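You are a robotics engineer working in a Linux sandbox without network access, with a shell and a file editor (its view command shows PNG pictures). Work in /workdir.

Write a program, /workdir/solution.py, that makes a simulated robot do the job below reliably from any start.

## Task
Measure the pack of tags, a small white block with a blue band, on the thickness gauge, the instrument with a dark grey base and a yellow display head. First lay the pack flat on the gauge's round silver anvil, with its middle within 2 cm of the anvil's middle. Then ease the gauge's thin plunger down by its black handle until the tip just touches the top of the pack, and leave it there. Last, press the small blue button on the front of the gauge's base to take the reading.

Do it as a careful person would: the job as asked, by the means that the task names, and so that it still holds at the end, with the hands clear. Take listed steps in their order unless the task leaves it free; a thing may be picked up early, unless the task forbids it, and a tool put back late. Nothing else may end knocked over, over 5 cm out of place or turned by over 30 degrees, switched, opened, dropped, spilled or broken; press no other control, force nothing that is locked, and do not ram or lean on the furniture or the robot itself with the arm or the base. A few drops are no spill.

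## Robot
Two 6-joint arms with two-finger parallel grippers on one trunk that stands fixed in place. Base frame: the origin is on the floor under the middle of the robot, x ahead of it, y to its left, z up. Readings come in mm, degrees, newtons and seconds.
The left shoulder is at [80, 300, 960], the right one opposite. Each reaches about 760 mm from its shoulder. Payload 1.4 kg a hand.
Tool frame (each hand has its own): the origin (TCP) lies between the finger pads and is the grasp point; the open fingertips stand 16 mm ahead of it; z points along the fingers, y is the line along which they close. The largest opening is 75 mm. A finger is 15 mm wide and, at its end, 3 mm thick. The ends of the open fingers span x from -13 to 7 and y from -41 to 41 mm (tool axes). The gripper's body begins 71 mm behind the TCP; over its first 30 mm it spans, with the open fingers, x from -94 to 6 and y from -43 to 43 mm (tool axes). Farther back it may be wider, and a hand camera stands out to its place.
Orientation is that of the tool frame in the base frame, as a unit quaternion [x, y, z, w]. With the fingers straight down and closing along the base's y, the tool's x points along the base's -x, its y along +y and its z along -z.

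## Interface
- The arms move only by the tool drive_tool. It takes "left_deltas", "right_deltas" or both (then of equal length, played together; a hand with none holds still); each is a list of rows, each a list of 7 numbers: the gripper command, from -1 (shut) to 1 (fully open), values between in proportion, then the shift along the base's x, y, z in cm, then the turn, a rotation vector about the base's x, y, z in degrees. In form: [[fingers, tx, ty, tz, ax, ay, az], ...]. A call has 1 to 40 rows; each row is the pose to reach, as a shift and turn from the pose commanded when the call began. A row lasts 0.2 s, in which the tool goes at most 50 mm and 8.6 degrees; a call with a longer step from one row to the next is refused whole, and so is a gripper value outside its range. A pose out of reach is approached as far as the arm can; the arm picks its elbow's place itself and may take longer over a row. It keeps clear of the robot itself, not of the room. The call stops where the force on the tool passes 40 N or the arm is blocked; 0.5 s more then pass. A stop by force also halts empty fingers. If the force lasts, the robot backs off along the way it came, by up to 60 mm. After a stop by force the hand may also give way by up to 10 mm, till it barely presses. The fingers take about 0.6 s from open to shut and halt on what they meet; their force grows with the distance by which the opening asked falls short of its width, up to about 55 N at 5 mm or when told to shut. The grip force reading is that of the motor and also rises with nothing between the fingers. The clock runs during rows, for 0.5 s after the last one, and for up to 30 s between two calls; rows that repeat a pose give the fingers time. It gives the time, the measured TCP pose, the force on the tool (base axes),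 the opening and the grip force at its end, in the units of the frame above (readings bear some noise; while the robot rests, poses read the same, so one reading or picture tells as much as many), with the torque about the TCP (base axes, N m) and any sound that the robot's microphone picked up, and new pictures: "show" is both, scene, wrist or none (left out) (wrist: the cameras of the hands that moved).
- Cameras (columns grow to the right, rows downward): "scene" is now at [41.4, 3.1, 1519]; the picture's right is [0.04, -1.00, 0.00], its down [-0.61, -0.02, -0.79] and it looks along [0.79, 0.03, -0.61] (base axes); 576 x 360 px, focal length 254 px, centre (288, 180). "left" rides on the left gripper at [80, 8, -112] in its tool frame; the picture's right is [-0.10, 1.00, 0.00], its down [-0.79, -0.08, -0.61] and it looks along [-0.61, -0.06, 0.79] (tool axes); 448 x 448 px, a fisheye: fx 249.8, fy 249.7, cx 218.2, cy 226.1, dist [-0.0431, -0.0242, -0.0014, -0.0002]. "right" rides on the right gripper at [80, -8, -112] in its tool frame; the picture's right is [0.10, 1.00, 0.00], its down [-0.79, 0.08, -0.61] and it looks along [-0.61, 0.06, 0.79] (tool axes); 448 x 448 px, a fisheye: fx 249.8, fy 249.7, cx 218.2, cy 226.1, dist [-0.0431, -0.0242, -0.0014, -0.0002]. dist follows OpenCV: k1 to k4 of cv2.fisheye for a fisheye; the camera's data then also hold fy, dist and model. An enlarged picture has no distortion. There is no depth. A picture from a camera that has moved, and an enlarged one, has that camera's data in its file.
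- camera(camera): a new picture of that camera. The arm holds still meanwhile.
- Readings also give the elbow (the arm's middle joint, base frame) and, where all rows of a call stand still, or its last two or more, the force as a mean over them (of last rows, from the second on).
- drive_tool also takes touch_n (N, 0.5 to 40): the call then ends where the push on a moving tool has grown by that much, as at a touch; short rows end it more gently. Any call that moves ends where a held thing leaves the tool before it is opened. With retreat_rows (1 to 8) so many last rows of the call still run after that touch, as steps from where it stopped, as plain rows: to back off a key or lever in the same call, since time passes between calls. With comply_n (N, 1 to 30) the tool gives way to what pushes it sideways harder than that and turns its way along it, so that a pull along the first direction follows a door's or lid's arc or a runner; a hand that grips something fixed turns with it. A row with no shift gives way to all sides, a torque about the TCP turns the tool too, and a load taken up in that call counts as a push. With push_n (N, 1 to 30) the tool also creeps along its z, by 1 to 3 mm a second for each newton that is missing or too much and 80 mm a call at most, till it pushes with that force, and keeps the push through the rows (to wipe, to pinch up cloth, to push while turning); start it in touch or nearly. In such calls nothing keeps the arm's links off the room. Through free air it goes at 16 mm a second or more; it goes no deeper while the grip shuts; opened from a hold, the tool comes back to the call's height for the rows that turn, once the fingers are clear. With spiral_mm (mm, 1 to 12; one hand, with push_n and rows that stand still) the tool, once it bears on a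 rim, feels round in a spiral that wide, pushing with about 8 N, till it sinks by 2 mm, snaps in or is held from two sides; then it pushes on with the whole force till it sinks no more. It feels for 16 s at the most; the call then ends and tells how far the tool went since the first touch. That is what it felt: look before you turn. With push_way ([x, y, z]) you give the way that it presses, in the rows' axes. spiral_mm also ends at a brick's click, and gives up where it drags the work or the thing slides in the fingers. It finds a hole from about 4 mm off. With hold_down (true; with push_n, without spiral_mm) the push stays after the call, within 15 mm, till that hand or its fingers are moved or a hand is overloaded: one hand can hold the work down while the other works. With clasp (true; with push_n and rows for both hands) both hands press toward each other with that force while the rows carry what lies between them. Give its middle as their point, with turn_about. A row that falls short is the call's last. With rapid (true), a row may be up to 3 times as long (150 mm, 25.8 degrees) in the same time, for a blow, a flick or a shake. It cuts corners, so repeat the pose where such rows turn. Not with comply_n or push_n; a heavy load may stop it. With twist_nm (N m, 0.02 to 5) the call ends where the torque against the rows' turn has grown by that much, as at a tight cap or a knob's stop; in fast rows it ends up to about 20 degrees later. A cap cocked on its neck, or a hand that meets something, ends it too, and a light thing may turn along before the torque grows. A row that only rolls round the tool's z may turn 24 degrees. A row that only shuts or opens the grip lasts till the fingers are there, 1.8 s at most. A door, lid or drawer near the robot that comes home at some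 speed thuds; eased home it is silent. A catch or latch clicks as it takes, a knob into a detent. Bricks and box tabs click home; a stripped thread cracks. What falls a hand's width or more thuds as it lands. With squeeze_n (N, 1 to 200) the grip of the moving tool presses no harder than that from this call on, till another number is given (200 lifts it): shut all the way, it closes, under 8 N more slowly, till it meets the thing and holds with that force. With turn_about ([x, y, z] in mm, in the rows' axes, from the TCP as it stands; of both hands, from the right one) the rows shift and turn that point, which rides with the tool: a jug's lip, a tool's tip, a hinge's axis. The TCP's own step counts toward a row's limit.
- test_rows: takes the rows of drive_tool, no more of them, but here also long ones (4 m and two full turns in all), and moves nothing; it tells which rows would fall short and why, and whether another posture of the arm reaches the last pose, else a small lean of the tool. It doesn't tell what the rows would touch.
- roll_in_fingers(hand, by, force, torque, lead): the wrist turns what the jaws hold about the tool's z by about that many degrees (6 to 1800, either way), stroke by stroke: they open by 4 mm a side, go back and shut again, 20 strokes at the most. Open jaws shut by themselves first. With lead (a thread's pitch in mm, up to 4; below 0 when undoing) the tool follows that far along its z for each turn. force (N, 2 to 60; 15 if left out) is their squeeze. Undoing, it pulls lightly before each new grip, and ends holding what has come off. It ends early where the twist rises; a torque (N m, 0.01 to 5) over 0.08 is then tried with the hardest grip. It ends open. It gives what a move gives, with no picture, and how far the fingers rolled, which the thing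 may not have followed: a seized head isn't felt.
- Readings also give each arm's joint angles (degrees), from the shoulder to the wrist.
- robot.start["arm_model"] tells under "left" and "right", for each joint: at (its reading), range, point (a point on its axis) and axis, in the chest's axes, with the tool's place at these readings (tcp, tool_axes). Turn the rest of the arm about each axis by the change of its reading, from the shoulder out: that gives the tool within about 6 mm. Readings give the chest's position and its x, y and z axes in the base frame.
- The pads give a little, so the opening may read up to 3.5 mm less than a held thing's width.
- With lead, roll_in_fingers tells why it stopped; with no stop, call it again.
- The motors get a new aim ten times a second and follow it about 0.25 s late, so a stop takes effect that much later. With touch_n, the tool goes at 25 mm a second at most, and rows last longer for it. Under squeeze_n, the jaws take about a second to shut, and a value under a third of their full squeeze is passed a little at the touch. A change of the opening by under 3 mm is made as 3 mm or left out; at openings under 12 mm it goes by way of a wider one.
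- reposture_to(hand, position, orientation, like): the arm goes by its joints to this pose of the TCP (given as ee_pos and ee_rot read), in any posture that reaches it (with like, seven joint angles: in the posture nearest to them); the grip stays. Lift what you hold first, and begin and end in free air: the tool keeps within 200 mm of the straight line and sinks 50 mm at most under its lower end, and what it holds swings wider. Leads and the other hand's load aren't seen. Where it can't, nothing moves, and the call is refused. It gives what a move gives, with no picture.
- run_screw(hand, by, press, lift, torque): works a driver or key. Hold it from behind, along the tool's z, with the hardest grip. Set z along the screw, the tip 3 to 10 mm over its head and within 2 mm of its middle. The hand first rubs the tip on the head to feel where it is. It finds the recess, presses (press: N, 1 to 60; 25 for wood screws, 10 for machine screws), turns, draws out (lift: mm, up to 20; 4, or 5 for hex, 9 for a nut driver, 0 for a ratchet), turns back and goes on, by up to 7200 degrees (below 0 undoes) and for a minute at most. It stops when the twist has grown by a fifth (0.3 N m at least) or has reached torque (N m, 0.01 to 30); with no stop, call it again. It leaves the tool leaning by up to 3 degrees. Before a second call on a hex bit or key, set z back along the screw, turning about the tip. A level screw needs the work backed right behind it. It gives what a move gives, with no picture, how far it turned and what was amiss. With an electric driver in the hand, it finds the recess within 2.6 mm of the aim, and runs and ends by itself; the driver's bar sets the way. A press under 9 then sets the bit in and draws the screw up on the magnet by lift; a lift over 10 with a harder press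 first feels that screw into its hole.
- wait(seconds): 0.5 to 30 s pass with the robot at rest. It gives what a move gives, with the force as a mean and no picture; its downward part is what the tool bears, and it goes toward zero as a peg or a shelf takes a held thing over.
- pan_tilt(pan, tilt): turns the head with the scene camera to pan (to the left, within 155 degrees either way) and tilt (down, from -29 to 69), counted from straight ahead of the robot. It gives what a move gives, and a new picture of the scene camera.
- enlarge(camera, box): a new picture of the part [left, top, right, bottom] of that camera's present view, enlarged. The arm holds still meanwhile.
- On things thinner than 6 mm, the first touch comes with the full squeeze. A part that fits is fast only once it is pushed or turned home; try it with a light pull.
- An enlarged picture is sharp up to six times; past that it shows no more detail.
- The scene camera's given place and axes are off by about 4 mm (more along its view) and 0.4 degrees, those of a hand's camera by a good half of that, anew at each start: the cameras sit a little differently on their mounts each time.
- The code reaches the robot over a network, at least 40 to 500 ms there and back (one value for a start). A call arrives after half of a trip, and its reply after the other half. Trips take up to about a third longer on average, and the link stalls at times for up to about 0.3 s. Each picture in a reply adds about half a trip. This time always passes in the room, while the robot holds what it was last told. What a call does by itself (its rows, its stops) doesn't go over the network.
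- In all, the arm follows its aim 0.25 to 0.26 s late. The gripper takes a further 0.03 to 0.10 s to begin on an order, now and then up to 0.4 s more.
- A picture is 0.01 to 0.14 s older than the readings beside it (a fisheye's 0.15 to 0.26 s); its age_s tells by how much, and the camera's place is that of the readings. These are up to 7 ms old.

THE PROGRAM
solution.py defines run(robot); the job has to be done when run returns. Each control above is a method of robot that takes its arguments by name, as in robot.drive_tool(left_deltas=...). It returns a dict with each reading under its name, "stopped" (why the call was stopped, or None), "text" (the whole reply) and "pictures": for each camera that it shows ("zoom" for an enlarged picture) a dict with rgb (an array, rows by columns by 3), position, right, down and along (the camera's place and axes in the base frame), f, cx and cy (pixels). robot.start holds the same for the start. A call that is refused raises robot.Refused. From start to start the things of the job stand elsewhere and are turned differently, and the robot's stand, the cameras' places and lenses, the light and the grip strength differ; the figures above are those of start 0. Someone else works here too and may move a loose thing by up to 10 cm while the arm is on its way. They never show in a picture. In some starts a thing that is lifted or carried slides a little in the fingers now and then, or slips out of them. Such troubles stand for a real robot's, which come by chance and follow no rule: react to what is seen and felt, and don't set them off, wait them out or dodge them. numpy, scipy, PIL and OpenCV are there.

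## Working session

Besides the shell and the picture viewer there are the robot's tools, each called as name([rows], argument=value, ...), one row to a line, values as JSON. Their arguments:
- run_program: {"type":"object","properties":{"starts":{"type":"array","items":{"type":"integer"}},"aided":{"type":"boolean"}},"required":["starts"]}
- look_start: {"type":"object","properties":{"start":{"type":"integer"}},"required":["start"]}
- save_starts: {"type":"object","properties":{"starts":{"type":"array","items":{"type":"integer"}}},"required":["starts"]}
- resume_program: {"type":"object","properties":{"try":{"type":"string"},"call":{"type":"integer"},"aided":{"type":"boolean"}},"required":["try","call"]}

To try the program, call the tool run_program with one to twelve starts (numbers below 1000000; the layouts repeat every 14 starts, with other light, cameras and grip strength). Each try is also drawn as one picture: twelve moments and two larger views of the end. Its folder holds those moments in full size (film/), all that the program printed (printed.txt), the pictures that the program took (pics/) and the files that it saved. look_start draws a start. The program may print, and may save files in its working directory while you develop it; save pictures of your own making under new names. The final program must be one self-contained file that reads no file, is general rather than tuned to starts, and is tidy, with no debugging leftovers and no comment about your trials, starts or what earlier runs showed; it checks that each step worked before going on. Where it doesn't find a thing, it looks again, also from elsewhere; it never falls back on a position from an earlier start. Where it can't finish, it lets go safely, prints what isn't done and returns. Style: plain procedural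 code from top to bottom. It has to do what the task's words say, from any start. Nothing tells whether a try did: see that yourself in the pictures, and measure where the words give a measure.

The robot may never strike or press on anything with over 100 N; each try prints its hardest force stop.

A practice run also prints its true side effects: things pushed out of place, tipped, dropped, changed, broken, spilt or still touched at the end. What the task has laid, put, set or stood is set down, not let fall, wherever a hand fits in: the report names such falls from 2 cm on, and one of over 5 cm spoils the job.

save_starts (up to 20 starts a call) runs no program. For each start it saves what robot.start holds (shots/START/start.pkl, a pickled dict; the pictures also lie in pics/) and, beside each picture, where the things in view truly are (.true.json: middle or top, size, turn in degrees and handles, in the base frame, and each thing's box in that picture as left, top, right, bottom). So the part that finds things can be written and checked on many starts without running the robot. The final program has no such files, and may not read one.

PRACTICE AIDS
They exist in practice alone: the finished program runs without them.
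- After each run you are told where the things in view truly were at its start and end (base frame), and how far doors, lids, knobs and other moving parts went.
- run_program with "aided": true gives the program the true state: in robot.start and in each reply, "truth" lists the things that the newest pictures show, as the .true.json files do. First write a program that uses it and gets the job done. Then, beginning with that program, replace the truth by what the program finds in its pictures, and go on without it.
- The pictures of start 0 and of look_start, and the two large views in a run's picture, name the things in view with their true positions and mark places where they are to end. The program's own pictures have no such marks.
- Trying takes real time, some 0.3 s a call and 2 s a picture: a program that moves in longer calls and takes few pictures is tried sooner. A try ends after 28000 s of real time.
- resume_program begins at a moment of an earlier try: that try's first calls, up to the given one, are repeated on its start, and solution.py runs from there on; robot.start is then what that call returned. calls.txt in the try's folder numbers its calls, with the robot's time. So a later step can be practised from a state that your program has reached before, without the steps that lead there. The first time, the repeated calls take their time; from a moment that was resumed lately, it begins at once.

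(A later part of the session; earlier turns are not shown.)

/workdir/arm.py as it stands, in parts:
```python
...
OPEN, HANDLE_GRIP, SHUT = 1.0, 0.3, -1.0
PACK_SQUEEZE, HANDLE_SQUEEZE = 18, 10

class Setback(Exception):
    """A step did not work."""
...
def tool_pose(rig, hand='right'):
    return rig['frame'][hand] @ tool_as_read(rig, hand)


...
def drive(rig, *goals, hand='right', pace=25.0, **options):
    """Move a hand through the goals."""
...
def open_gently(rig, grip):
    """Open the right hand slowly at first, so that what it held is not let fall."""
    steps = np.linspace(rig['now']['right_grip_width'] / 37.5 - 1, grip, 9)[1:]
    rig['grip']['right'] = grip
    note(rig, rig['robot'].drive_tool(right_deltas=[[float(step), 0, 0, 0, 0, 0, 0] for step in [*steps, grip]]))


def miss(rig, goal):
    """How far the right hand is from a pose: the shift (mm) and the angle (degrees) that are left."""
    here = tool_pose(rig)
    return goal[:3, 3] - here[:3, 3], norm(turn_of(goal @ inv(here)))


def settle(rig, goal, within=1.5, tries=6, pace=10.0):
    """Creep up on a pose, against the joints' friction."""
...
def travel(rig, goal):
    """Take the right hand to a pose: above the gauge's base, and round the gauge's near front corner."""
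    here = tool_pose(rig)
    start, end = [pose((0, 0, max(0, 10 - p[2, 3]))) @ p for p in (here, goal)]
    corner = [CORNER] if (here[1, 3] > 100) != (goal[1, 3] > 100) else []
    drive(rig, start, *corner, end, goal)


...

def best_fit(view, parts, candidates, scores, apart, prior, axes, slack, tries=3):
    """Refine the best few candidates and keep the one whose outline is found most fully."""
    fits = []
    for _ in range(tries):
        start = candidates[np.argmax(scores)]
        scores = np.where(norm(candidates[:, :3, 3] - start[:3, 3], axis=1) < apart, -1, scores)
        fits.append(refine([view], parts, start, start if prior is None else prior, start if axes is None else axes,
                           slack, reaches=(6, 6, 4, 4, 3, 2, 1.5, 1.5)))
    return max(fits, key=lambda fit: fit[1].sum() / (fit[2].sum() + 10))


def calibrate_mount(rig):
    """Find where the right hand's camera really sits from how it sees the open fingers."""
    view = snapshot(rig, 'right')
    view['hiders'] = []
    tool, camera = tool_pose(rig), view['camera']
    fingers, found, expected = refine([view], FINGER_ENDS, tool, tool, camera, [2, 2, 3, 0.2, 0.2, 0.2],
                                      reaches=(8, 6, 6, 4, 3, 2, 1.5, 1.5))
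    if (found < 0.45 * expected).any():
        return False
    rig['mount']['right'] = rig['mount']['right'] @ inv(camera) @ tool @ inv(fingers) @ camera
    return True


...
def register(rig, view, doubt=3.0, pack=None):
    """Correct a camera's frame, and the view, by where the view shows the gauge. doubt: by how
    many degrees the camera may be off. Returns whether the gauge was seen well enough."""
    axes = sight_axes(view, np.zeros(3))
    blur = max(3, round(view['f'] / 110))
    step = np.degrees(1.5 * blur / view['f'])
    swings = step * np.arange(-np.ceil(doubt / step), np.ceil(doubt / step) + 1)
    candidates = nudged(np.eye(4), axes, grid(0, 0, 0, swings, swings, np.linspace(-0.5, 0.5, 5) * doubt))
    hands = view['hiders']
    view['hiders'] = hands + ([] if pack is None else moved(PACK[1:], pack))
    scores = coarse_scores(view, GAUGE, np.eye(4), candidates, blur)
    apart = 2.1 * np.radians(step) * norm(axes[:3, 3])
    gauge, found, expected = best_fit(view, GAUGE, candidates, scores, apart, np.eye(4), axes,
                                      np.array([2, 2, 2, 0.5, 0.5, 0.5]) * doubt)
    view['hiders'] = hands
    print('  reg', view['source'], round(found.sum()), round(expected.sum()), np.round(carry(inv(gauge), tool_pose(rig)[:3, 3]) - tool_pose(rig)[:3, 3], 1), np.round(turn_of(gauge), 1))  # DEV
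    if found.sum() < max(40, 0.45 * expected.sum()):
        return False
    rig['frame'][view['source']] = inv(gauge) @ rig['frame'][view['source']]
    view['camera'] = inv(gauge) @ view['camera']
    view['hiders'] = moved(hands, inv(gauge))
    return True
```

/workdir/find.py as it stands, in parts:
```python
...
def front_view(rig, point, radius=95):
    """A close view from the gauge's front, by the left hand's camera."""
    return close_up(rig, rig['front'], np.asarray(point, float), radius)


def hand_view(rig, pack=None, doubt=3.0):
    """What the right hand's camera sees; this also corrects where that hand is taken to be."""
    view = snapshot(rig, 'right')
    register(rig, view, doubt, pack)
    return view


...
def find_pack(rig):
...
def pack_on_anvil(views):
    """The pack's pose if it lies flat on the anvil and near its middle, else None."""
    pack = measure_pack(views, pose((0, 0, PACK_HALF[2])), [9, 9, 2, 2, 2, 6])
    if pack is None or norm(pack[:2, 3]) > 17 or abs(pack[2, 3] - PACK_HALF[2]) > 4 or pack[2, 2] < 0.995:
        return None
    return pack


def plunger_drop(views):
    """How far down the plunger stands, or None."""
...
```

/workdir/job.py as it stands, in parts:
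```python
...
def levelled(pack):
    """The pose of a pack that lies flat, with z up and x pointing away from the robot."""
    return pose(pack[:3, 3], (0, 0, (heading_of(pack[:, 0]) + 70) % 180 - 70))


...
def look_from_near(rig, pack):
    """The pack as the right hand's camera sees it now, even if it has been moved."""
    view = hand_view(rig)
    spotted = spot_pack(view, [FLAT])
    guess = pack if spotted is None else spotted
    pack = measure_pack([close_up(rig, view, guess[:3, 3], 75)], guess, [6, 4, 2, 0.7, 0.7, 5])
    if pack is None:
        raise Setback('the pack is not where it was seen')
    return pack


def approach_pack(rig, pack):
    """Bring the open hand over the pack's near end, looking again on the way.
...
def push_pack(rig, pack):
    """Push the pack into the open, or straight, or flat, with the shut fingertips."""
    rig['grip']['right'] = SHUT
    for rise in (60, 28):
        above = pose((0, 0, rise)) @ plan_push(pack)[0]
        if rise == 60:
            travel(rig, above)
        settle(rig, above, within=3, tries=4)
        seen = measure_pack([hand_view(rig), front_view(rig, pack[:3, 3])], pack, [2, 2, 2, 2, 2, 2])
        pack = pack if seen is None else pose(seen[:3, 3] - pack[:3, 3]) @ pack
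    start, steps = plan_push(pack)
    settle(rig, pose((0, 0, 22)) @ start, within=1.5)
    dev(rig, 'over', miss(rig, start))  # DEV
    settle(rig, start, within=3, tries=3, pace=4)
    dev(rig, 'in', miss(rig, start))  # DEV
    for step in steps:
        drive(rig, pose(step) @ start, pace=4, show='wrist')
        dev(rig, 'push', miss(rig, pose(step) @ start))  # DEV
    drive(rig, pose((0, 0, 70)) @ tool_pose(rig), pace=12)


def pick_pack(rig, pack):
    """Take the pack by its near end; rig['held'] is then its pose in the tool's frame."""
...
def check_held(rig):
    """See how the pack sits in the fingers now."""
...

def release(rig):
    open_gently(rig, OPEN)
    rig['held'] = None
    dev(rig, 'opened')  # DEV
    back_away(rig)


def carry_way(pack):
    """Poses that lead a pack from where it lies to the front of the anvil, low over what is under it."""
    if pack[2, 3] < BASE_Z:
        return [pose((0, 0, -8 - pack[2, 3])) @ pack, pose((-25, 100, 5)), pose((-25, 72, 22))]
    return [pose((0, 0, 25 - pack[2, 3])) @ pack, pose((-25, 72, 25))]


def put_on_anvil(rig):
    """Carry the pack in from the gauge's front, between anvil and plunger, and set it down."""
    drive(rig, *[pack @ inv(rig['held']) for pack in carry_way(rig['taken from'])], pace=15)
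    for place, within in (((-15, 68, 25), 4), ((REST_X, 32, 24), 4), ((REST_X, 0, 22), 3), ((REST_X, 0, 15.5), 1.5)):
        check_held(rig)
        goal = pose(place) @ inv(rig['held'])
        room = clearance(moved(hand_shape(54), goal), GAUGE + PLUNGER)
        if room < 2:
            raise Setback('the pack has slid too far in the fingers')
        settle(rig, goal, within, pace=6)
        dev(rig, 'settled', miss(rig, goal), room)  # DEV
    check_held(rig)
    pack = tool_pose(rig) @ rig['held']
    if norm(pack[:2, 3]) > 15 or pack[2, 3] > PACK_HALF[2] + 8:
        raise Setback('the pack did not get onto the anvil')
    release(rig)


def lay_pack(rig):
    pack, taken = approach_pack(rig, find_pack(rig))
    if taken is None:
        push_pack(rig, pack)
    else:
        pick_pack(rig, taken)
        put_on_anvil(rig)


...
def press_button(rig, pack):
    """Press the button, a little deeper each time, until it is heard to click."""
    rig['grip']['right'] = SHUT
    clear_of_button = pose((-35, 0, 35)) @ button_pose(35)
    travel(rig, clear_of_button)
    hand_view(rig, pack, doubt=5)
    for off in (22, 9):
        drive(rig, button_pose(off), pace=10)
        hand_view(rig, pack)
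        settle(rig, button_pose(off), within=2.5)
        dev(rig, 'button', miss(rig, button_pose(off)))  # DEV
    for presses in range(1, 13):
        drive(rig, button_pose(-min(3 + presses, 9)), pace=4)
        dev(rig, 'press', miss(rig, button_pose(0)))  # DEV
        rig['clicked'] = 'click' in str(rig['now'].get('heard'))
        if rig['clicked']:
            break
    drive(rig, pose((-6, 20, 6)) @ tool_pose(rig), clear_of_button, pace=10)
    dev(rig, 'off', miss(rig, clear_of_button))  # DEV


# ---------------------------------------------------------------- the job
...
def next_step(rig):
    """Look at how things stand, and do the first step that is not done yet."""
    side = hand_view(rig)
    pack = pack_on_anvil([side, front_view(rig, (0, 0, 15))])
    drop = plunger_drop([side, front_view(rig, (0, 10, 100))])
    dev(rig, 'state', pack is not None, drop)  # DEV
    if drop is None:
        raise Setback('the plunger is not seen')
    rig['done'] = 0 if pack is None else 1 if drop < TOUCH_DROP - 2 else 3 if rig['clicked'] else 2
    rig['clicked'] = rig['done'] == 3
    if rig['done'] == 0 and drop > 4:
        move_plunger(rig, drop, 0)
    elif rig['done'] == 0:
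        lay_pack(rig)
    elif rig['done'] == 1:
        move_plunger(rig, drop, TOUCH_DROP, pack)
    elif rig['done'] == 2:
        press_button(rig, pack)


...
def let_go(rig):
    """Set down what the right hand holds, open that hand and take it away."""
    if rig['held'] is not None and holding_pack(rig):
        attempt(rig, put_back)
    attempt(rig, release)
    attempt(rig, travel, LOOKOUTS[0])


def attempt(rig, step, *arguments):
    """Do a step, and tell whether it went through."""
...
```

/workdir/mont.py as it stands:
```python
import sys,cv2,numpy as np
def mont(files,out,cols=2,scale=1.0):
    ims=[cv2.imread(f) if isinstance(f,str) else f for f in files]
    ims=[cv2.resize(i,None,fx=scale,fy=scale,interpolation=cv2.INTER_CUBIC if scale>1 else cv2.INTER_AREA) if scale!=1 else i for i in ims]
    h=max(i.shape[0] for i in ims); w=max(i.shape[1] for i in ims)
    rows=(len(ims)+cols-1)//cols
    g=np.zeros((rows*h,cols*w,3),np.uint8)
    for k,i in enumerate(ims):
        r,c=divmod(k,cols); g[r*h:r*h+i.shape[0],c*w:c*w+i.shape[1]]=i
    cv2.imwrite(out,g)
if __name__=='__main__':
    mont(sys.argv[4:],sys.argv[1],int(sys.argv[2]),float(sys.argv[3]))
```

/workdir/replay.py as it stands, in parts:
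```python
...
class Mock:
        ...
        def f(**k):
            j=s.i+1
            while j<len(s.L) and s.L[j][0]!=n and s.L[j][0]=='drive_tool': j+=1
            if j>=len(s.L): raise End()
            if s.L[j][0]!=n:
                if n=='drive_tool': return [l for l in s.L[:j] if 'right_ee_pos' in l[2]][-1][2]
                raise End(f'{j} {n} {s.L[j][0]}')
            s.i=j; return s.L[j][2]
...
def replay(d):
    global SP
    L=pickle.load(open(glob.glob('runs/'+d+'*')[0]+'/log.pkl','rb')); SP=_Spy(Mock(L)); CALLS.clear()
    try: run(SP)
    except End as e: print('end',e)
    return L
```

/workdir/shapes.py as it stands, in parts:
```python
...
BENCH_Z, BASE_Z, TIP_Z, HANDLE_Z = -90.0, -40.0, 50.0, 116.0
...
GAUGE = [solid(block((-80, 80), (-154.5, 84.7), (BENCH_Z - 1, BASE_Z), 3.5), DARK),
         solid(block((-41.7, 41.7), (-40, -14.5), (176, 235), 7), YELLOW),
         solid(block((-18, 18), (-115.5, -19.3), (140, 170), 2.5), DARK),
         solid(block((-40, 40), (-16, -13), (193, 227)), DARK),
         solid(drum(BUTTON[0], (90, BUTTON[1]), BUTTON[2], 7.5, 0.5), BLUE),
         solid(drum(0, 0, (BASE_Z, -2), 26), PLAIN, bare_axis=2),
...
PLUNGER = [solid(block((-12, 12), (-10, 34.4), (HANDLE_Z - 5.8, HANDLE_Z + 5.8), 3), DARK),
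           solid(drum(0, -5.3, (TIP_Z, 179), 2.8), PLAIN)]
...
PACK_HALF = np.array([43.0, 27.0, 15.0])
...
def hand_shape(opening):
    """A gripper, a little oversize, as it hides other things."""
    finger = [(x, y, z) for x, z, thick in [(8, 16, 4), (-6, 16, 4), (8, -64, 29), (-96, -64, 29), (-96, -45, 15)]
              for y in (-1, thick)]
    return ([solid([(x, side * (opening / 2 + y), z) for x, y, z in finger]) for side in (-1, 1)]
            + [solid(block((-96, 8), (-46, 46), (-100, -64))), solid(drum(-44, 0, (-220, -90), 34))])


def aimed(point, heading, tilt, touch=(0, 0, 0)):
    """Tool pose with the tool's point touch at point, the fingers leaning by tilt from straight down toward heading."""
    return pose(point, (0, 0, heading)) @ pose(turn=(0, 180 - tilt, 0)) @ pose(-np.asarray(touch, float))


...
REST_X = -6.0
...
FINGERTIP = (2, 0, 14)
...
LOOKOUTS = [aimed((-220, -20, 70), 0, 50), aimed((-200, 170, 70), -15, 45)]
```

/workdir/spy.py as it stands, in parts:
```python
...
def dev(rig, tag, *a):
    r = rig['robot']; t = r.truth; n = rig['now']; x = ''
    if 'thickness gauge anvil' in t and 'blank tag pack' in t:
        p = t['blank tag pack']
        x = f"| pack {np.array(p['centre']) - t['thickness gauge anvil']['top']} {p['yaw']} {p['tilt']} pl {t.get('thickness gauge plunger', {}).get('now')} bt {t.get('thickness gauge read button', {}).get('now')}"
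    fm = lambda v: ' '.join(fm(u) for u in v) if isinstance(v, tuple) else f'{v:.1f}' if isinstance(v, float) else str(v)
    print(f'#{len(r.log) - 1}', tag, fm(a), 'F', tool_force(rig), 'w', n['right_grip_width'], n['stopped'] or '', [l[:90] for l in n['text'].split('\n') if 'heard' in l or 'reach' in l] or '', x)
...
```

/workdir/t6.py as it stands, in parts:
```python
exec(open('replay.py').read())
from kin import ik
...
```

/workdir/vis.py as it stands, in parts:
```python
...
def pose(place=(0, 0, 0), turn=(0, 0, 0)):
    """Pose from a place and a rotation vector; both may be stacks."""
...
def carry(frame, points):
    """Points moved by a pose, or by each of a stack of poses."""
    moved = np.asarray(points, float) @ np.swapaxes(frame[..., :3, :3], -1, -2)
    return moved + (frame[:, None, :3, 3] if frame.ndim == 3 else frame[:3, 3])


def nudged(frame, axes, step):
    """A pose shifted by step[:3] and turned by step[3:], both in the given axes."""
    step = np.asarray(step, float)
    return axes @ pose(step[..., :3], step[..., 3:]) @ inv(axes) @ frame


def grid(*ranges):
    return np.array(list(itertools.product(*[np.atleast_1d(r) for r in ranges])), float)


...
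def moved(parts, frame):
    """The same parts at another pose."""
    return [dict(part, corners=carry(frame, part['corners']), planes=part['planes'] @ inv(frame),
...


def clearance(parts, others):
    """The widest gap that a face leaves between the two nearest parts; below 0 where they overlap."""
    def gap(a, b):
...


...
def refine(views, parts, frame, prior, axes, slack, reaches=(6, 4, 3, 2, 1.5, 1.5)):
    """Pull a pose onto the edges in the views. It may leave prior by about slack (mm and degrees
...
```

```bash
cd /workdir; python3 - <<'E'
s=open('arm.py').read()
s=s.replace('''    candidates = nudged(np.eye(4), axes, grid(0, 0, 0, swings, swings, np.linspace(-0.5, 0.5, 5) * doubt))
''','''    depths = np.linspace(-0.04, 0.04, 5) * norm(axes[:3, 3])
    candidates = nudged(np.eye(4), axes, grid(0, 0, depths, swings, swings, np.linspace(-0.5, 0.5, 5) * doubt))
''')
s=s.replace('''    apart = 2.1 * np.radians(step) * norm(axes[:3, 3])
    gauge, found, expected = best_fit(view, GAUGE, candidates, scores, apart, np.eye(4), axes,
                                      np.array([2, 2, 2, 0.5, 0.5, 0.5]) * doubt)
''','''    slack = np.array([2, 2, 2, 0.5, 0.5, 0.5]) * doubt
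    fits = [refine([view], GAUGE, at_depth[np.argmax(marks)], np.eye(4), axes, slack, (6, 6, 4, 4, 3, 2, 1.5, 1.5))
            for at_depth, marks in zip(np.split(candidates, len(depths)), np.split(scores, len(depths)))]
    print('  fits', [round(f[1].sum()) for f in fits])  # DEV
    gauge, found, expected = max(fits, key=lambda fit: fit[1].sum() / (fit[2].sum() + 10))
''')
a=s.index("def best_fit"); b=s.index("def calibrate_mount")
s=s[:a]+s[b:]
open('arm.py','w').write(s)
E
grep -n best_fit *.py | grep -v "sol\|vis_ba"; cat > t8.py <<'E'
exec(open('replay.py').read())
import io,contextlib
def next_step(rig): raise KeyboardInterrupt
for d in sorted(glob.glob('runs/'+sys.argv[1]+'*')):
    o=io.StringIO(); t=time.time()
    with contextlib.redirect_stdout(o):
        try: replay(d[5:])
        except KeyboardInterrupt: pass
    print(d[5:],round(time.time()-t,1),' '.join(l.strip()[:42] for l in o.getvalue().split('\n') if 'fits' in l or 'reg' in l and 0), [l.strip()[9:] for l in o.getvalue().split('\n') if 'reg left' in l][-1])
E
python3 t8.py 013
```

```text
013_start43 7.0 fits [97, 97, 97, 81, 77] fits [250, 251, 251, 150, 149] fits [168, 168, 168, 168, 168] 251 366 [ 0.4 -4.6 -0.2] [-0.2  0.3 -0.4]
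013_start44 4.5 fits [104, 105, 104, 104, 104] fits [275, 275, 275, 275, 148] fits [164, 164, 164, 164, 164] 275 365 [-0.4 -2.1  0.3] [-0.1  0.  -0.3]
013_start45 4.6 fits [111, 111, 111, 111, 111] fits [268, 268, 268, 268, 268] fits [171, 171, 171, 171, 172] 268 363 [ 0.  -2.3 -1.1] [ 0.2  0.3 -0.3]
013_start48 5.9 fits [114, 113, 113, 113, 113] fits [296, 297, 297, 297, 297] fits [179, 179, 179, 179, 179] 297 365 [ 0.3 -2.1 -1. ] [ 0.2  0.3 -0.2]
013_start49 6.2 fits [103, 103, 107, 105, 105] fits [268, 240, 229, 231, 158] fits [186, 186, 186, 186, 186] 268 364 [ 0.4 -6.5 -0.2] [-1.1  0.1  0.2]
013_start51 6.0 fits [109, 109, 109, 109, 109] fits [274, 274, 274, 274, 274] fits [186, 186, 186, 185, 186] 274 366 [-0.2 -1.2 -0.6] [ 0.2  0.2 -0.1]
013_start52 5.2 fits [109, 109, 109, 109, 106] fits [268, 267, 267, 267, 142] fits [159, 159, 159, 159, 159] 268 363 [ 0.2 -2.5 -0.3] [-0.3  0.1 -0.5]
013_start53 4.6 fits [111, 111, 111, 111, 111] fits [278, 278, 278, 278, 278] fits [163, 163, 163, 163, 163] 278 366 [ 0.2 -1.6 -1.1] [-0.2  0.2 -0.2]
013_start54 5.4 fits [102, 98, 97, 97, 95] fits [273, 273, 274, 274, 167] fits [172, 172, 172, 172, 172] 274 349 [ 0.4 -2.8 -0.8] [-0.1  0.2 -0.1]
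013_start55 5.0 fits [111, 110, 110, 110, 110] fits [299, 299, 299, 299, 296] fits [161, 161, 161, 161, 161] 299 367 [ 0.3 -1.9 -1.6] [ 0.   0.3 -0.2]
```

```bash
cd /workdir; sed -i 's/np.linspace(-0.04, 0.04, 5)/np.linspace(-0.06, 0.06, 7)/; s/PACK_SQUEEZE, HANDLE_SQUEEZE = 18, 10/PACK_SQUEEZE, HANDLE_SQUEEZE = 28, 10/' arm.py; python3 t8.py 013_start4; python3 - <<'E'
s=open('job.py').read()
a=s.index("def carry_way"); b=s.index("def lay_pack")
s=s[:a]+'''def carry_way(pack):
    """Poses that lead a pack from where it lies to the front of the anvil, low over what is under it."""
    if pack[2, 3] < BASE_Z:
        return [pose((0, 0, -2 - pack[2, 3])) @ pack, pose((-25, 85, 12))]
    return [pose((0, 0, 24 - pack[2, 3])) @ pack]


def put_on_anvil(rig):
    """Carry the pack in from the gauge's front, between anvil and plunger, and set it down."""
    for pack in carry_way(rig['taken from']):
        settle(rig, pack @ inv(rig['held']), within=6, tries=3, pace=12)
        dev(rig, 'carried', miss(rig, pack @ inv(rig['held'])))  # DEV
    for place, within in (((-15, 64, 25), 4), ((REST_X, 32, 24), 4), ((REST_X, 0, 22), 3), ((REST_X, 0, 15.5), 1.5)):
        check_held(rig)
        goal = pose(place) @ inv(rig['held'])
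        room = clearance(moved(hand_shape(54), goal), GAUGE + PLUNGER)
        if room < 2:
            raise Setback('the pack has slid too far in the fingers')
        settle(rig, goal, within, pace=6)
        dev(rig, 'settled', miss(rig, goal), room)  # DEV
    check_held(rig)
    pack = tool_pose(rig) @ rig['held']
    if norm(pack[:2, 3]) > 15 or pack[2, 3] > PACK_HALF[2] + 8:
        raise Setback('the pack did not get onto the anvil')
    rig['done'] = 1
    release(rig)


'''+s[b:]
a=s.index("def next_step"); b=s.index("    rig['done'] = 0 if pack is None")
s=s[:a]+'''def look_over(rig):
    """The pack's pose if it is on the anvil, else None, and how far down the plunger stands.
    What should be there and is not seen is looked for from other places too."""
    for lookout in (None, *LOOKOUTS):
        if lookout is not None:
            travel(rig, lookout)
        side = hand_view(rig)
        pack = pack_on_anvil([side, front_view(rig, (0, 0, 15))])
        drop = plunger_drop([side, front_view(rig, (0, 10, 100))])
        dev(rig, 'state', pack is not None, drop)  # DEV
        if drop is not None and (pack is not None or rig['done'] == 0):
            break
    if drop is None:
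        raise Setback('the plunger is not seen')
    return pack, drop


def next_step(rig):
    """Look at how things stand, and do the first step that is not done yet."""
    pack, drop = look_over(rig)
'''+s[b:]
s=s.replace('''    dev(rig, 'off', miss(rig, clear_of_button))  # DEV
''','''    dev(rig, 'off', miss(rig, clear_of_button))  # DEV
    travel(rig, LOOKOUTS[0])
''')
s=s.replace('''    drive(rig, pose((0, 0, 70)) @ tool_pose(rig), pace=12)
''','''    drive(rig, pose((-10, 0, 90)) @ tool_pose(rig), pace=12)
    travel(rig, LOOKOUTS[0])
''')
s=s.replace('''        attempt(rig, travel, LOOKOUTS[0])
        close_up''','''        close_up''')
open('job.py','w').write(s)
E
sed -n '/^def put_back/,$p' job.py
```

```text
013_start43 8.0 fits [97, 97, 97, 97, 81, 77, 77] fits [242, 250, 251, 251, 150, 149, 151] fits [167, 168, 168, 168, 168, 168, 168] 251 366 [ 0.4 -4.6 -0.2] [-0.2  0.3 -0.4]
013_start44 5.5 fits [107, 104, 105, 104, 104, 104, 96] fits [274, 275, 275, 275, 275, 148, 151] fits [163, 164, 164, 164, 164, 164, 164] 275 365 [-0.5 -1.9  0.3] [-0.1  0.  -0.2]
013_start45 5.2 fits [111, 111, 111, 111, 111, 111, 111] fits [269, 268, 268, 268, 268, 268, 130] fits [171, 171, 171, 171, 171, 172, 171] 269 363 [ 0.  -2.3 -1.1] [ 0.2  0.3 -0.3]
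013_start48 5.9 fits [113, 114, 113, 113, 113, 113, 113] fits [175, 296, 297, 297, 297, 297, 169] fits [179, 179, 179, 179, 179, 179, 179] 297 365 [ 0.3 -2.1 -1. ] [ 0.2  0.3 -0.2]
013_start49 6.7 fits [103, 103, 103, 107, 105, 105, 104] fits [268, 268, 240, 229, 231, 158, 125] fits [186, 186, 186, 186, 186, 186, 186] 268 364 [ 0.4 -6.5 -0.2] [-1.1  0.1  0.2]
def put_back(rig):
    """Lower the pack that the right hand holds onto the place that it was taken from."""
    home = rig['taken from']
    way = [pose((0, 0, 5)) @ tool_pose(rig) @ rig['held'], *carry_way(home)[::-1]]
    drive(rig, *[pack @ inv(rig['held']) for pack in way], pace=12)
    hand_view(rig)
    settle(rig, pose((0, 0, 1)) @ home @ inv(rig['held']), within=3, pace=6)


def let_go(rig):
    """Set down what the right hand holds, open that hand and take it away."""
    if rig['held'] is not None and holding_pack(rig):
        attempt(rig, put_back)
    attempt(rig, release)
    attempt(rig, travel, LOOKOUTS[0])


def attempt(rig, step, *arguments):
    """Do a step, and tell whether it went through."""
    try:
        step(rig, *arguments)
    except (Setback, rig['robot'].Refused) as trouble:
        print('Setback:', trouble)
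        return False
    return True


def run(robot):
    rig = dict(robot=robot, now=robot.start, grip=dict(left=OPEN, right=OPEN), held=None, done=0, clicked=False,
               frame={camera: np.eye(4) for camera in CAMERAS}, mount={camera: np.eye(4) for camera in CAMERAS})
    if attempt(rig, get_ready):
        for _ in range(12):
            if not attempt(rig, next_step):
                let_go(rig)
            if rig['done'] == len(STEPS):
                break
        close_up(rig, rig['front'], HEAD, 60)  # DEV
    left = STEPS[rig['done']:]
    print('Not done: ' + '; '.join(left) if left else 'The reading is taken.')
```

```bash
cd /workdir; python3 - <<'E'
s=open('job.py').read()
s=s.replace('''def release(rig):
    open_gently(rig, OPEN)
''','''def release(rig):
    """Open the right hand if it holds something, and draw it back."""
    width = rig['now']['right_grip_width']
    if rig['grip']['right'] == SHUT and width > 4:
        open_gently(rig, min(OPEN, (width + 25) / 37.5 - 1))
''')
open('job.py','w').write(s)
E
cat > hack.py <<'E'

HACK_AT = (-12, 131)
_lay, _n = lay_pack, [0]
def lay_pack(rig):
    global plan_push
    _n[0] += 1
    if _n[0] > 1: return _lay(rig)
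    pack, taken = approach_pack(rig, find_pack(rig))
    pick_pack(rig, taken)
    for z in (-62, -74.5):
        settle(rig, pose((-75, HACK_AT[1], z)) @ inv(rig['held']), within=2, pace=8); hand_view(rig)
    release(rig)
    pack, taken = approach_pack(rig, find_pack(rig))
    real = plan_push
    def plan_push(pack):
        pack = levelled(pack); spot = carry(pack, (-43, 0, 4)); 
        return aimed(spot - [12, 0, 0], 0, 48, FINGERTIP), [np.array([12 + s * (HACK_AT[0] - pack[0, 3]), 0, 0]) for s in (0, .5, 1, 1)]
    drive(rig, pose((0, 0, 50)) @ tool_pose(rig))
    push_pack(rig, pack)
    plan_push = real
    dev(rig, 'HACK DONE')
E
echo 'cat vis.py shapes.py arm.py find.py job.py hack.py spy.py > solution.py' > mkh.sh; sh mkh.sh; python3 -c "exec(open('solution.py').read())"
```

```text
(no output)
```

run_program(starts=[11,7], aided=true)

```text
start 11: the program ran to its end; ended at 544 s after 355 calls; force stops 0; side effects: none; picture: runs/014_start11/film.png
truly, at the start (base frame, mm): blank tag pack middle [542.0, -67.0, 875.0], turned -180.0 degrees; thickness gauge anvil top [620.0, -225.0, 950.0], turned 90.0 degrees; thickness gauge plunger middle [620.0, -216.0, 1066.0], slid to 0.1 (shut 0.0, open 50.0); thickness gauge read button middle [580.0, -133.0, 891.0], slid to -0.0 (shut 0.0, open 3.0); tool unit top drawer middle [700.0, 89.0, 728.0], slid to 0.0 (shut 0.0, open 408.0); chip tray middle [808.0, -360.0, 864.0], turned 175.0 degrees; spray bottle middle [808.0, -430.0, 995.0], turned 180.0 degrees; wafer carrier middle [828.0, -170.0, 867.0], turned 170.0 degrees
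truly, at the end (base frame, mm): blank tag pack middle [689.0, -87.0, 875.0], turned 148.0 degrees; thickness gauge anvil top [620.0, -225.0, 950.0], turned 90.0 degrees; thickness gauge plunger middle [620.0, -216.0, 1066.0], slid to 0.1 (shut 0.0, open 50.0); thickness gauge read button middle [580.0, -133.0, 891.0], slid to -0.0 (shut 0.0, open 3.0); tool unit top drawer middle [700.0, 89.0, 728.0], slid to 0.0 (shut 0.0, open 408.0); spray bottle middle [808.0, -430.0, 995.0], turned 180.0 degrees; wafer tweezers middle [858.0, -34.0, 864.0], turned 110.0 degrees
truly, parts that move: thickness gauge plunger slides from 0 (shut) to 50 (open) mm: 0.1 at the start, 0.1 to 0.1 on the way, 0.1 at the end; thickness gauge read button slides from 0 (shut) to 3 (open) mm: -0 at the start, -0 to -0 on the way, -0 at the end; tool unit top drawer slides from 0 (shut) to 408 (open) mm: 0 at the start, 0 to 0 on the way, 0 at the end; tool unit third drawer slides from 0 (shut) to 408 (open) mm: 0 at the start, 0 to 0 on the way, 0 at the end; second spray bottle trigger turns from 0 (shut) to 20 (open) degrees: -0 at the start, -0 to -0 on the way, -0 at the end
Setback: the fingers did not close on the pack
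 Setback: the fingers did not close on the pack
 Setback: the fingers did not close on the pack
 Setback: the fingers did not close on the pack
 Setback: the fingers did not close on the pack
 Setback: the fingers did not close on the pack
 Setback: the fingers did not close on the pack
 Setback: the fingers did not close on the pack
 Not done: laying the pack on the anvil; easing the plunger down; pressing the button

start 7: the program ran to its end; ended at 750 s after 361 calls; force stops 2, the hardest at 40 N; side effects: none; picture: runs/014_start7/film.png
truly, at the start (base frame, mm): blank tag pack middle [580.0, -4.0, 875.0], turned -180.0 degrees; thickness gauge anvil top [620.0, -175.0, 950.0], turned 90.0 degrees; thickness gauge plunger middle [620.0, -166.0, 1066.0], slid to 0.1 (shut 0.0, open 50.0); thickness gauge read button middle [580.0, -83.0, 891.0], slid to -0.0 (shut 0.0, open 3.0); tool unit top drawer middle [700.0, 139.0, 728.0], slid to 0.0 (shut 0.0, open 408.0); chip tray middle [770.0, -248.0, 864.0], turned 175.0 degrees; spray bottle middle [773.0, -319.0, 996.0], turned 180.0 degrees
truly, at the end (base frame, mm): blank tag pack middle [654.0, -51.0, 875.0], turned 162.0 degrees; thickness gauge anvil top [620.0, -175.0, 950.0], turned 90.0 degrees; thickness gauge plunger middle [620.0, -166.0, 1066.0], slid to 0.1 (shut 0.0, open 50.0); thickness gauge read button middle [580.0, -83.0, 891.0], slid to -0.0 (shut 0.0, open 3.0); wafer carrier middle [790.0, -58.0, 867.0], turned 170.0 degrees; wafer tweezers middle [820.0, 78.0, 864.0], turned 110.0 degrees; tool unit top drawer middle [700.0, 139.0, 728.0], slid to 0.0 (shut 0.0, open 408.0); chip tray middle [770.0, -248.0, 864.0], turned 175.0 degrees; photoresist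 bottle middle [920.0, -138.0, 926.0], turned 180.0 degrees; spray bottle middle [773.0, -319.0, 996.0], turned 180.0 degrees; lid middle [920.0, -138.0, 986.0], turned 180.0 degrees; oxidised wafer middle [969.0, -11.0, 900.0], turned 137.0 degrees; yellow wafer stand middle [970.0, -10.0, 880.0], turned 90.0 degrees; tool unit third drawer middle [700.0, 142.0, 574.0], slid to 0.0 (shut 0.0, open 408.0); second spray bottle trigger middle [811.0, -320.0, 1085.0], turned to -0.0 degrees (shut 0.0, open 20.0); swab tub middle [890.0, -328.0, 929.0], turned 180.0 degrees
truly, parts that move: thickness gauge plunger slides from 0 (shut) to 50 (open) mm: 0.1 at the start, -0 to 21.1 on the way, 0.1 at the end; thickness gauge read button slides from 0 (shut) to 3 (open) mm: -0 at the start, -0 to -0 on the way, -0 at the end; tool unit top drawer slides from 0 (shut) to 408 (open) mm: 0 at the start, 0 to 0 on the way, 0 at the end; second spray bottle trigger turns from 0 (shut) to 20 (open) degrees: -0 at the start, -0 to -0 on the way, -0 at the end; tool unit third drawer slides from 0 (shut) to 408 (open) mm: 0 at the start, 0 to 0 on the way, 0 at the end
Setback: the plunger is not seen
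 Setback: the right hand was stopped: stopped in row 2 (right hand): the force on the tool passed its limit at 40 N (the readings are from after the stop); the commanded pose is now the measured one
 Setback: the plunger is not seen
 Setback: the right hand was stopped: stopped in row 2 (right hand): the force on the tool passed its limit at 40 N (the readings are from after the stop); the commanded pose is now the measured one
 Not done: laying the pack on the anvil; easing the plunger down; pressing the button
```

```bash
cd /workdir; grep -v "fits\|reg \|plunger \[\|pack right\|pack scene" runs/014_start11/dev.txt | sed -E 's/ diff.*//; s/ pl 0.1 bt -0.0//' | cut -c1-170 | sed -n '/HACK/,$p' | head -48
```

```text
#65 HACK DONE  F [3.4 1.5 1.6] w 0.0   | pack [ -1. 131. -75.] -179.0 0
  meas [ 2. 65.] [ 81. 119.] 0.2 [-10.5   8.9  15.6] [ 2.3 -0.3  0.4]
#68 state False 0.4 F [3.4 1.5 1.6] w 0.0   | pack [ -1. 131. -75.] -179.0 0
   push [ -1. 132. -75.] 0 cost 15.9 tip [-57. 152. -71.] -12 [13. -0.  0.] [53. 16.  0.] room 8.3 after [ 22. 129. -75.] -31 7.0
  meas [ 97. 108.] [105. 143.] 0.85 [  0.5 131.2 -75.7] [   0.5   -0.1 -179.6]
   push [  0. 131. -76.] 0 cost 16.2 tip [-55. 152. -72.] -12 [13. -0.  0.] [53. 17.  0.] room 8.3 after [ 24. 129. -76.] -31 6.8
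  meas [ 94. 105.] [105. 139.] 0.83 [  0.5 131.6 -75.9] [   0.8   -0.4 -179.7]
   push [  1. 132. -76.] 0 cost 16.2 tip [-55. 152. -72.] -12 [13. -0.  0.] [53. 17.  0.] room 8.3 after [ 24. 129. -76.] -31 6.8
#85 over [  0.    0.9 -21. ] 0.3 F [-1.3 -0.3  2. ] w 0.0   | pack [ -1. 131. -75.] -179.0 0
#86 in [-1.3 -0.6 -0.9] 0.2 F [-0.   0.7  1.9] w 0.0   | pack [ -1. 131. -75.] -179.0 0
#87 push [ 3.3 -1.5  5.3] 0.3 F [-6.3 -2.4  0.2] w 0.0   | pack [  4. 131. -75.] 179.0 0
#88 push [-0.8 -1.  -0.4] 0.2 F [-5.7 -2.7 -1.3] w 0.0   | pack [ 19. 130. -75.] 172.0 0
#89 push [ 0.   0.5 -0.7] 0.4 F [-5.9 -3.  -2.2] w 0.0   | pack [ 28. 128. -75.] 167.0 0
#90 push [-1.8 -1.  -1.8] 0.2 F [-6.9 -3.5 -0.3] w 0.0   | pack [ 34. 126. -75.] 163.0 0
  meas [ 0. 67.] [ 83. 112.] 0.21 [20.  15.1 14.9] [-0.   0.2 -1.3]
#95 state False 0.4 F [1.6 2.6 1.8] w 0.0   | pack [ 34. 126. -75.] 163.0 0
   push [ 34. 127. -75.] -17 cost 11.1 tip [-15. 156. -71.] -24 [12. -4.  0.] [41.  9.  0.] room 8.0 after [ 53. 130. -75.] -35 12.0
  meas [ 94. 113.] [ 98. 138.] 0.89 [ 35.7 127.  -75.8] [ -0.5   0.3 163.1]
   push [ 36. 127. -76.] -17 cost 11.4 tip [-14. 156. -72.] -24 [12. -4.  0.] [41. 10.  0.] room 8.0 after [ 55. 130. -76.] -35 11.8
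  meas [ 92. 110.] [ 95. 134.] 0.9 [ 35.4 127.7 -75.5] [ -0.4   0.1 163.2]
   push [ 35. 128. -75.] -17 cost 11.3 tip [-14. 157. -72.] -24 [12. -4.  0.] [41.  9.  0.] room 8.0 after [ 54. 130. -75.] -35 11.9
#106 over [ -0.3   0.6 -22.1] 0.5 F [-2.4 -0.7  1. ] w 0.0   | pack [ 34. 126. -75.] 163.0 0
#108 in [-0.2  0.7  2.6] 0.3 F [2.3 1.8 0.5] w 0.0   | pack [ 34. 126. -75.] 163.0 0
#109 push [ 2.2 -2.3 -3.6] 0.5 F [-6.8 -3.6 -1.1] w 0.0   | pack [ 41. 125. -75.] 161.0 0
#110 push [ 0.4 -1.7 -1.2] 0.4 F [-6.5 -3.4  0.4] w 0.0   | pack [ 50. 126. -75.] 158.0 0
#111 push [ 3.3  0.3 -0.3] 0.5 F [-4.6 -1.9  0.2] w 0.0  ['right hand out of reach, approached as far as the arm can: row 3 (row 3: the arm is stretc'] | pack [ 55. 125. 
#112 push [12.6  4.4 -0.4] 0.5 F [-3.2 -1.2 -0.3] w 0.0  ['right hand out of reach, approached as far as the arm can: row 1 (row 1: the arm is stretc'] | pack [ 55. 125. 
  meas [ 0. 20.] [27. 39.] 0.17 [16.4 12.9 14.9] [ 0.1  1.  -1.3]
#117 state False None F [ 0.4 -0.1 -0.2] w 0.0  ['right hand out of reach, approached as far as the arm can: row 1 (row 1: the arm is stretc'] | pack [ 56. 125. -75.] 157
  meas [ 3. 24.] [29. 45.] 0.25 [11.6 13.2 18.4] [ 0.7 -0.8  4.6]
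#121 state False 1.7 F [-2.6 -0.3 -0.3] w 0.0  ['right hand out of reach, approached as far as the arm can: row 1 (row 1: the arm is stretc'] | pack [ 56. 125. -75.] 157.
   push [ 60. 121. -76.] -26 cost 24.6 tip [ 25.  99. -72.] -12 [4. 7. 0.] [ 6. 23.  0.] room 1.8 after [ 66. 129. -76.] -40 20.7
  meas [104. 119.] [119. 153.] 0.83 [ 59.3 124.1 -75.9] [ -0.5   0.6 157.6]
   push [ 59. 124. -76.] -26 cost 19.9 tip [ 24. 102. -72.] -12 [4. 7. 0.] [ 6. 23.  0.] room 4.2 after [ 65. 132. -76.] -40 24.1
  meas [ 99. 105.] [120. 151.] 0.77 [ 59.  124.8 -75.6] [ -0.2   0.3 157.7]
   push [ 59. 125. -76.] -26 cost 19.9 tip [ 24. 103. -72.] -12 [4. 7. 0.] [ 6. 23.  0.] room 4.2 after [ 64. 133. -76.] -40 24.8
#138 over [ -0.7  -0.1 -21.7] 0.1 F [-6.6 -3.  -0.7] w 0.0   | pack [ 57. 124. -75.] 158.0 0
#140 in [ 0.2 -0.1  1. ] 0.3 F [ 1.5 -0.7  1.3] w 0.0   | pack [ 57. 124. -75.] 158.0 0
#141 push [1.  3.8 2.8] 0.4 F [-7.  -4.  -0.9] w 0.0   | pack [ 59. 125. -75.] 157.0 0
#142 push [-0.2 -0.8 -0.5] 0.3 F [-8.1 -4.7 -1.1] w 0.0   | pack [ 63. 132. -75.] 153.0 0
#143 push [-0.6  0.7 -1.6] 0.2 F [-6.  -2.7 -1.6] w 0.0   | pack [ 65. 135. -75.] 151.0 0
#144 push [-1.2  0.1 -0.5] 0.2 F [-8.1 -4.8 -1.5] w 0.0   | pack [ 67. 139. -75.] 148.0 0
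  meas [ 1. 73.] [ 78. 114.] 0.23 [-23.4  15.5  15.6] [ 2.3 -0.5 12.4]
#149 state False 0.4 F [ 1.1  1.8 -0.4] w 0.0   | pack [ 67. 139. -75.] 148.0 0
   grasp [9.5 0.  0. ]
  meas [59. 82.] [89. 98.] 0.71 [ 71.3 141.  -72.9] [ -0.2  -0.6 147.6]
   grasp [9.5 0.  0. ]
  meas [59. 76.] [61. 87.] 0.91 [ 62.7 142.4 -73.9] [ -0.2  -0.5 148.9]
```

```bash
cd /workdir; grep -v "fits\|reg \|pack right\|pack scene\| down " runs/014_start7/dev.txt | sed -E 's/ diff.*//; s/ bt -0.0//' | cut -c1-170 | sed -n '/HACK/,$p' | head -64
```

```text
#76 HACK DONE  F [1.5 1.7 1.3] w 0.0   | pack [ -2. 128. -75.] -180.0 0 pl 0.1
  meas [ 6. 52.] [ 77. 115.] 0.2 [17.  -7.2 14.1] [-0.1 -1.5  2.5]
  plunger [37. 97.] [ 37. 107.] [ 0.4  0.3 -0.4]
#79 state False 0.4 F [1.5 1.7 1.3] w 0.0   | pack [ -2. 128. -75.] -180.0 0 pl 0.1
   push [ -2. 129. -75.] -1 cost 14.2 tip [-58. 150. -71.] -12 [13. -0.  0.] [53. 19. -0.] room 8.4 after [ 21. 129. -75.] -32 8.6
  meas [ 90. 110.] [107. 148.] 0.79 [ -1.6 128.4 -75.7] [ -0.6   0.1 179.6]
   push [ -2. 128. -76.] -1 cost 14.3 tip [-57. 150. -72.] -12 [13. -0.  0.] [53. 20. -0.] room 8.4 after [ 21. 129. -76.] -32 8.6
  meas [ 84. 104.] [100. 137.] 0.8 [ -1.6 128.5 -75.7] [ -0.6   0.3 179.6]
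   push [ -2. 128. -76.] -1 cost 14.3 tip [-57. 150. -72.] -12 [13. -0.  0.] [53. 20. -0.] room 8.4 after [ 21. 129. -76.] -32 8.5
#96 over [ -0.9  -0.5 -24.6] 0.4 F [3.8 2.3 0.4] w 0.0   | pack [ -2. 128. -75.] -180.0 0 pl 0.1
#99 in [-0.2  0.5 -0.6] 0.1 F [-7.4 -6.1 -0.4] w 0.0   | pack [ -2. 128. -75.] -180.0 0 pl 0.1
#100 push [ 1.  -2.5  0.2] 0.3 F [-6.7 -4.9 -1.3] w 0.0   | pack [  5. 128. -75.] 177.0 0 pl 0.1
#101 push [ 0.1 -0.4 -2. ] 0.3 F [-6.8 -3.9 -1.4] w 0.0   | pack [ 16. 126. -75.] 171.0 0 pl 0.1
#102 push [-0.4 -1.1  0.3] 0.2 F [-6.7 -4.  -0.5] w 0.0   | pack [ 26. 124. -75.] 165.0 0 pl 0.1
#103 push [-0.7  0.  -0.4] 0.1 F [-7.1 -4.6 -1.4] w 0.0   | pack [ 31. 124. -75.] 163.0 0 pl 0.1
  meas [ 1. 17.] [32. 25.] 0.24 [-6.9  0.2 17.2] [-0.5 -0.4 -1.1]
  plunger [ 2. 17.] [17. 32.] [  0.2   0.1 -21.3]
#108 state False None F [-1.9 -0.2  1.7] w 0.0  ['right hand out of reach, approached as far as the arm can: row 1 (row 1: the arm is stretc'] | pack [ 31. 124. -75.] 163
  meas [ 1. 17.] [33. 25.] 0.25 [-9.7  0.7 17.5] [-0.  -0.1 -0.7]
  plunger [ 2. 19.] [20. 37.] [  0.3   0.2 -24.3]
#112 state False None F [-1.3 -0.8  0.5] w 0.0  ['right hand out of reach, approached as far as the arm can: row 1 (row 1: the arm is stretc'] | pack [ 31. 124. -75.] 163
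  meas [ 2. 19.] [34. 25.] 0.29 [-10.5  -0.3  17.4] [-0.1  0.  -0.5]
  plunger [ 1. 17.] [20. 37.] [  0.3   0.1 -28.2]
#116 state False None F [-0.3  0.5  0.5] w 0.0  ['right hand out of reach, approached as far as the arm can: row 1 (row 1: the arm is stretc'] | pack [ 31. 124. -75.] 163
Setback: the plunger is not seen
#116 opened  F [-0.3  0.5  0.5] w 0.0  ['right hand out of reach, approached as far as the arm can: row 1 (row 1: the arm is stretc'] | pack [ 31. 124. -75.] 163.0 0 pl 0
  meas [ 1. 59.] [ 74. 116.] 0.19 [14.3 21.9 14.8] [ 0.1  0.7 11.3]
  plunger [37. 91.] [ 37. 107.] [ 0.4  0.4 -0.4]
#121 state False 0.4 F [2.1 1.8 1.3] w 0.0   | pack [ 31. 124. -75.] 163.0 0 pl 0.1
   push [ 31. 125. -75.] -17 cost 11.7 tip [-18. 154. -71.] -24 [12. -4.  0.] [41. 12.  0.] room 8.2 after [ 50. 130. -75.] -35 13.7
  meas [ 93. 111.] [ 98. 137.] 0.88 [ 31.4 124.3 -75.6] [ -0.4   0.2 162.8]
   push [ 31. 124. -76.] -17 cost 11.7 tip [-18. 154. -72.] -24 [12. -4.  0.] [41. 12.  0.] room 8.2 after [ 50. 130. -76.] -35 13.7
  meas [ 84. 103.] [ 88. 131.] 0.88 [ 31.1 124.8 -75.5] [ -0.4   0.2 162.8]
   push [ 31. 125. -76.] -17 cost 11.7 tip [-18. 155. -72.] -24 [12. -4.  0.] [41. 12.  0.] room 8.2 after [ 50. 130. -75.] -35 13.7
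#143 over [  5.8   3.2 -30.1] 0.9 F [-4.5 -3.4  0.5] w 0.0  ["right hand out of reach, approached as far as the arm can: row 1 (row 1: the arm can't tak"] | pack [ 31. 12
#144 in [-0.1  0.7 -1.3] 0.5 F [-2.1 -1.4  1.1] w 0.0   | pack [ 31. 124. -75.] 163.0 0 pl 0.1
#145 push [10.2 -2.  -0.6] 0.7 F [-2.6 -1.6  1.2] w 0.0  ["right hand out of reach, approached as far as the arm can: row 2 (row 2: the arm can't tak"] | pack [ 31. 124. 
#146 push [19.4  3.1  0.2] 0.7 F [-4.1 -1.   1.3] w 0.0  ["right hand out of reach, approached as far as the arm can: row 1 (row 1: the arm can't tak"] | pack [ 31. 124. 
#147 push [29.   8.5  0.1] 0.7 F [-3.6 -0.6  1.3] w 0.0  ["right hand out of reach, approached as far as the arm can: row 1 (row 1: the arm can't tak"] | pack [ 32. 124. 
#148 push [38.2 13.7  1.3] 0.7 F [-3.4 -0.8  1.7] w 0.0  ["right hand out of reach, approached as far as the arm can: row 1 (row 1: the arm can't tak"] | pack [ 32. 124. 
  meas [ 0. 24.] [26. 39.] 0.21 [ 4.6 18.5 16.2] [-0.2 -1.2  4.2]
  plunger [ 5. 12.] [16. 67.] [ -0.2  -0.  -24.4]
#153 state False None F [-2.4 -1.3  1.9] w 0.0  ["right hand out of reach, approached as far as the arm can: row 1 (row 1: the arm can't tak"] | pack [ 32. 124. -75.] 163
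  meas [ 0. 23.] [26. 36.] 0.21 [ 4.8 17.5 16.9] [ 0.6 -2.   4.2]
  plunger [ 8. 14.] [14. 66.] [  0.    0.  -19.8]
#157 state False 19.8 F [-2.  -0.1  0.3] w 0.0  ["right hand out of reach, approached as far as the arm can: row 1 (row 1: the arm can't tak"] | pack [ 32. 124. -75.] 163
#162 handle [ 0.1  3.4 -1.1] 0.1 F [ 1.3 -0.   0.7] w 48.7   | pack [ 32. 124. -75.] 163.0 0 pl 0.1
#165 handle [-0.5  0.4 -0.1] 0.2 F [-3.9 -1.7 -0.6] w 48.7   | pack [ 32. 124. -75.] 163.0 0 pl 0.1
#167 handle [0.1 0.7 0.6] 0.2 F [-4.9 -2.3  0.6] w 48.7   | pack [ 32. 124. -75.] 163.0 0 pl 0.1
  meas [12. 61.] [ 98. 133.] 0.24 [16.4  0.9 15. ] [-0.2 -0.8 -0.9]
  plunger [ 60. 135.] [ 60. 155.] [ 1.  -0.6 -0.3]
#184 state False 0.3 F [ 4.3  1.7 -0. ] w 48.7   | pack [ 32. 124. -75.] 163.0 0 pl 0.1
   push [ 32. 125. -75.] -18 cost 11.8 tip [-17. 155. -71.] -24 [12. -4.  0.] [41. 12.  0.] room 8.2 after [ 51. 130. -75.] -35 13.9
  meas [ 95. 107.] [ 98. 138.] 0.88 [ 32.6 124.5 -75.7] [ -0.2  -0.2 -17.5]
   push [ 33. 125. -76.] -18 cost 11.8 tip [-17. 154. -72.] -24 [12. -4.  0.] [41. 12.  0.] room 8.2 after [ 51. 130. -76.] -35 13.8
  meas [ 92. 106.] [ 95. 135.] 0.89 [ 32.4 124.9 -75.5] [ -0.1  -0.3 -17.4]
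   push [ 32. 125. -75.] -18 cost 11.8 tip [-17. 155. -72.] -24 [12. -4.  0.] [41. 12.  0.] room 8.2 after [ 51. 130. -75.] -35 13.8
#206 over [  4.8   3.3 -28. ] 1.0 F [-3.1 -1.6 -0.4] w 0.0  ["right hand out of reach, approached as far as the arm can: row 1 (row 1: the arm can't tak"] | pack [ 32. 12
#207 in [ 1.6  0.6 -0.1] 0.3 F [-3.2 -2.5 -0.1] w 0.0   | pack [ 32. 124. -75.] 163.0 0 pl 0.1
#208 push [11.6 -1.2  0.5] 0.2 F [-4.4 -1.6 -0.3] w 0.0  ["right hand out of reach, approached as far as the arm can: row 2 (row 2: the arm can't tak"] | pack [ 32. 124. 
#209 push [19.9  3.3  1.6] 0.2 F [-2.9 -1.8  0.2] w 0.0  ["right hand out of reach, approached as far as the arm can: row 2 (row 2: the arm can't tak"] | pack [ 32. 124. 
#210 push [27.4  8.8  1.8] 0.4 F [-6.1 -1.7  1.7] w 0.0  ['right hand out of reach, approached as far as the arm can: row 2 (row 2: the arm is stretc'] | pack [ 33. 124. 
#211 push [36.5 13.9  1.5] 0.4 F [-2.4  0.   0.8] w 0.0  ['right hand out of reach, approached as far as the arm can: row 1 (row 1: the arm is stretc'] | pack [ 34. 124. 
  meas [ 0. 29.] [28. 41.] 0.24 [ 4.2 19.8 16.9] [ 0.3 -1.5  3.3]
```

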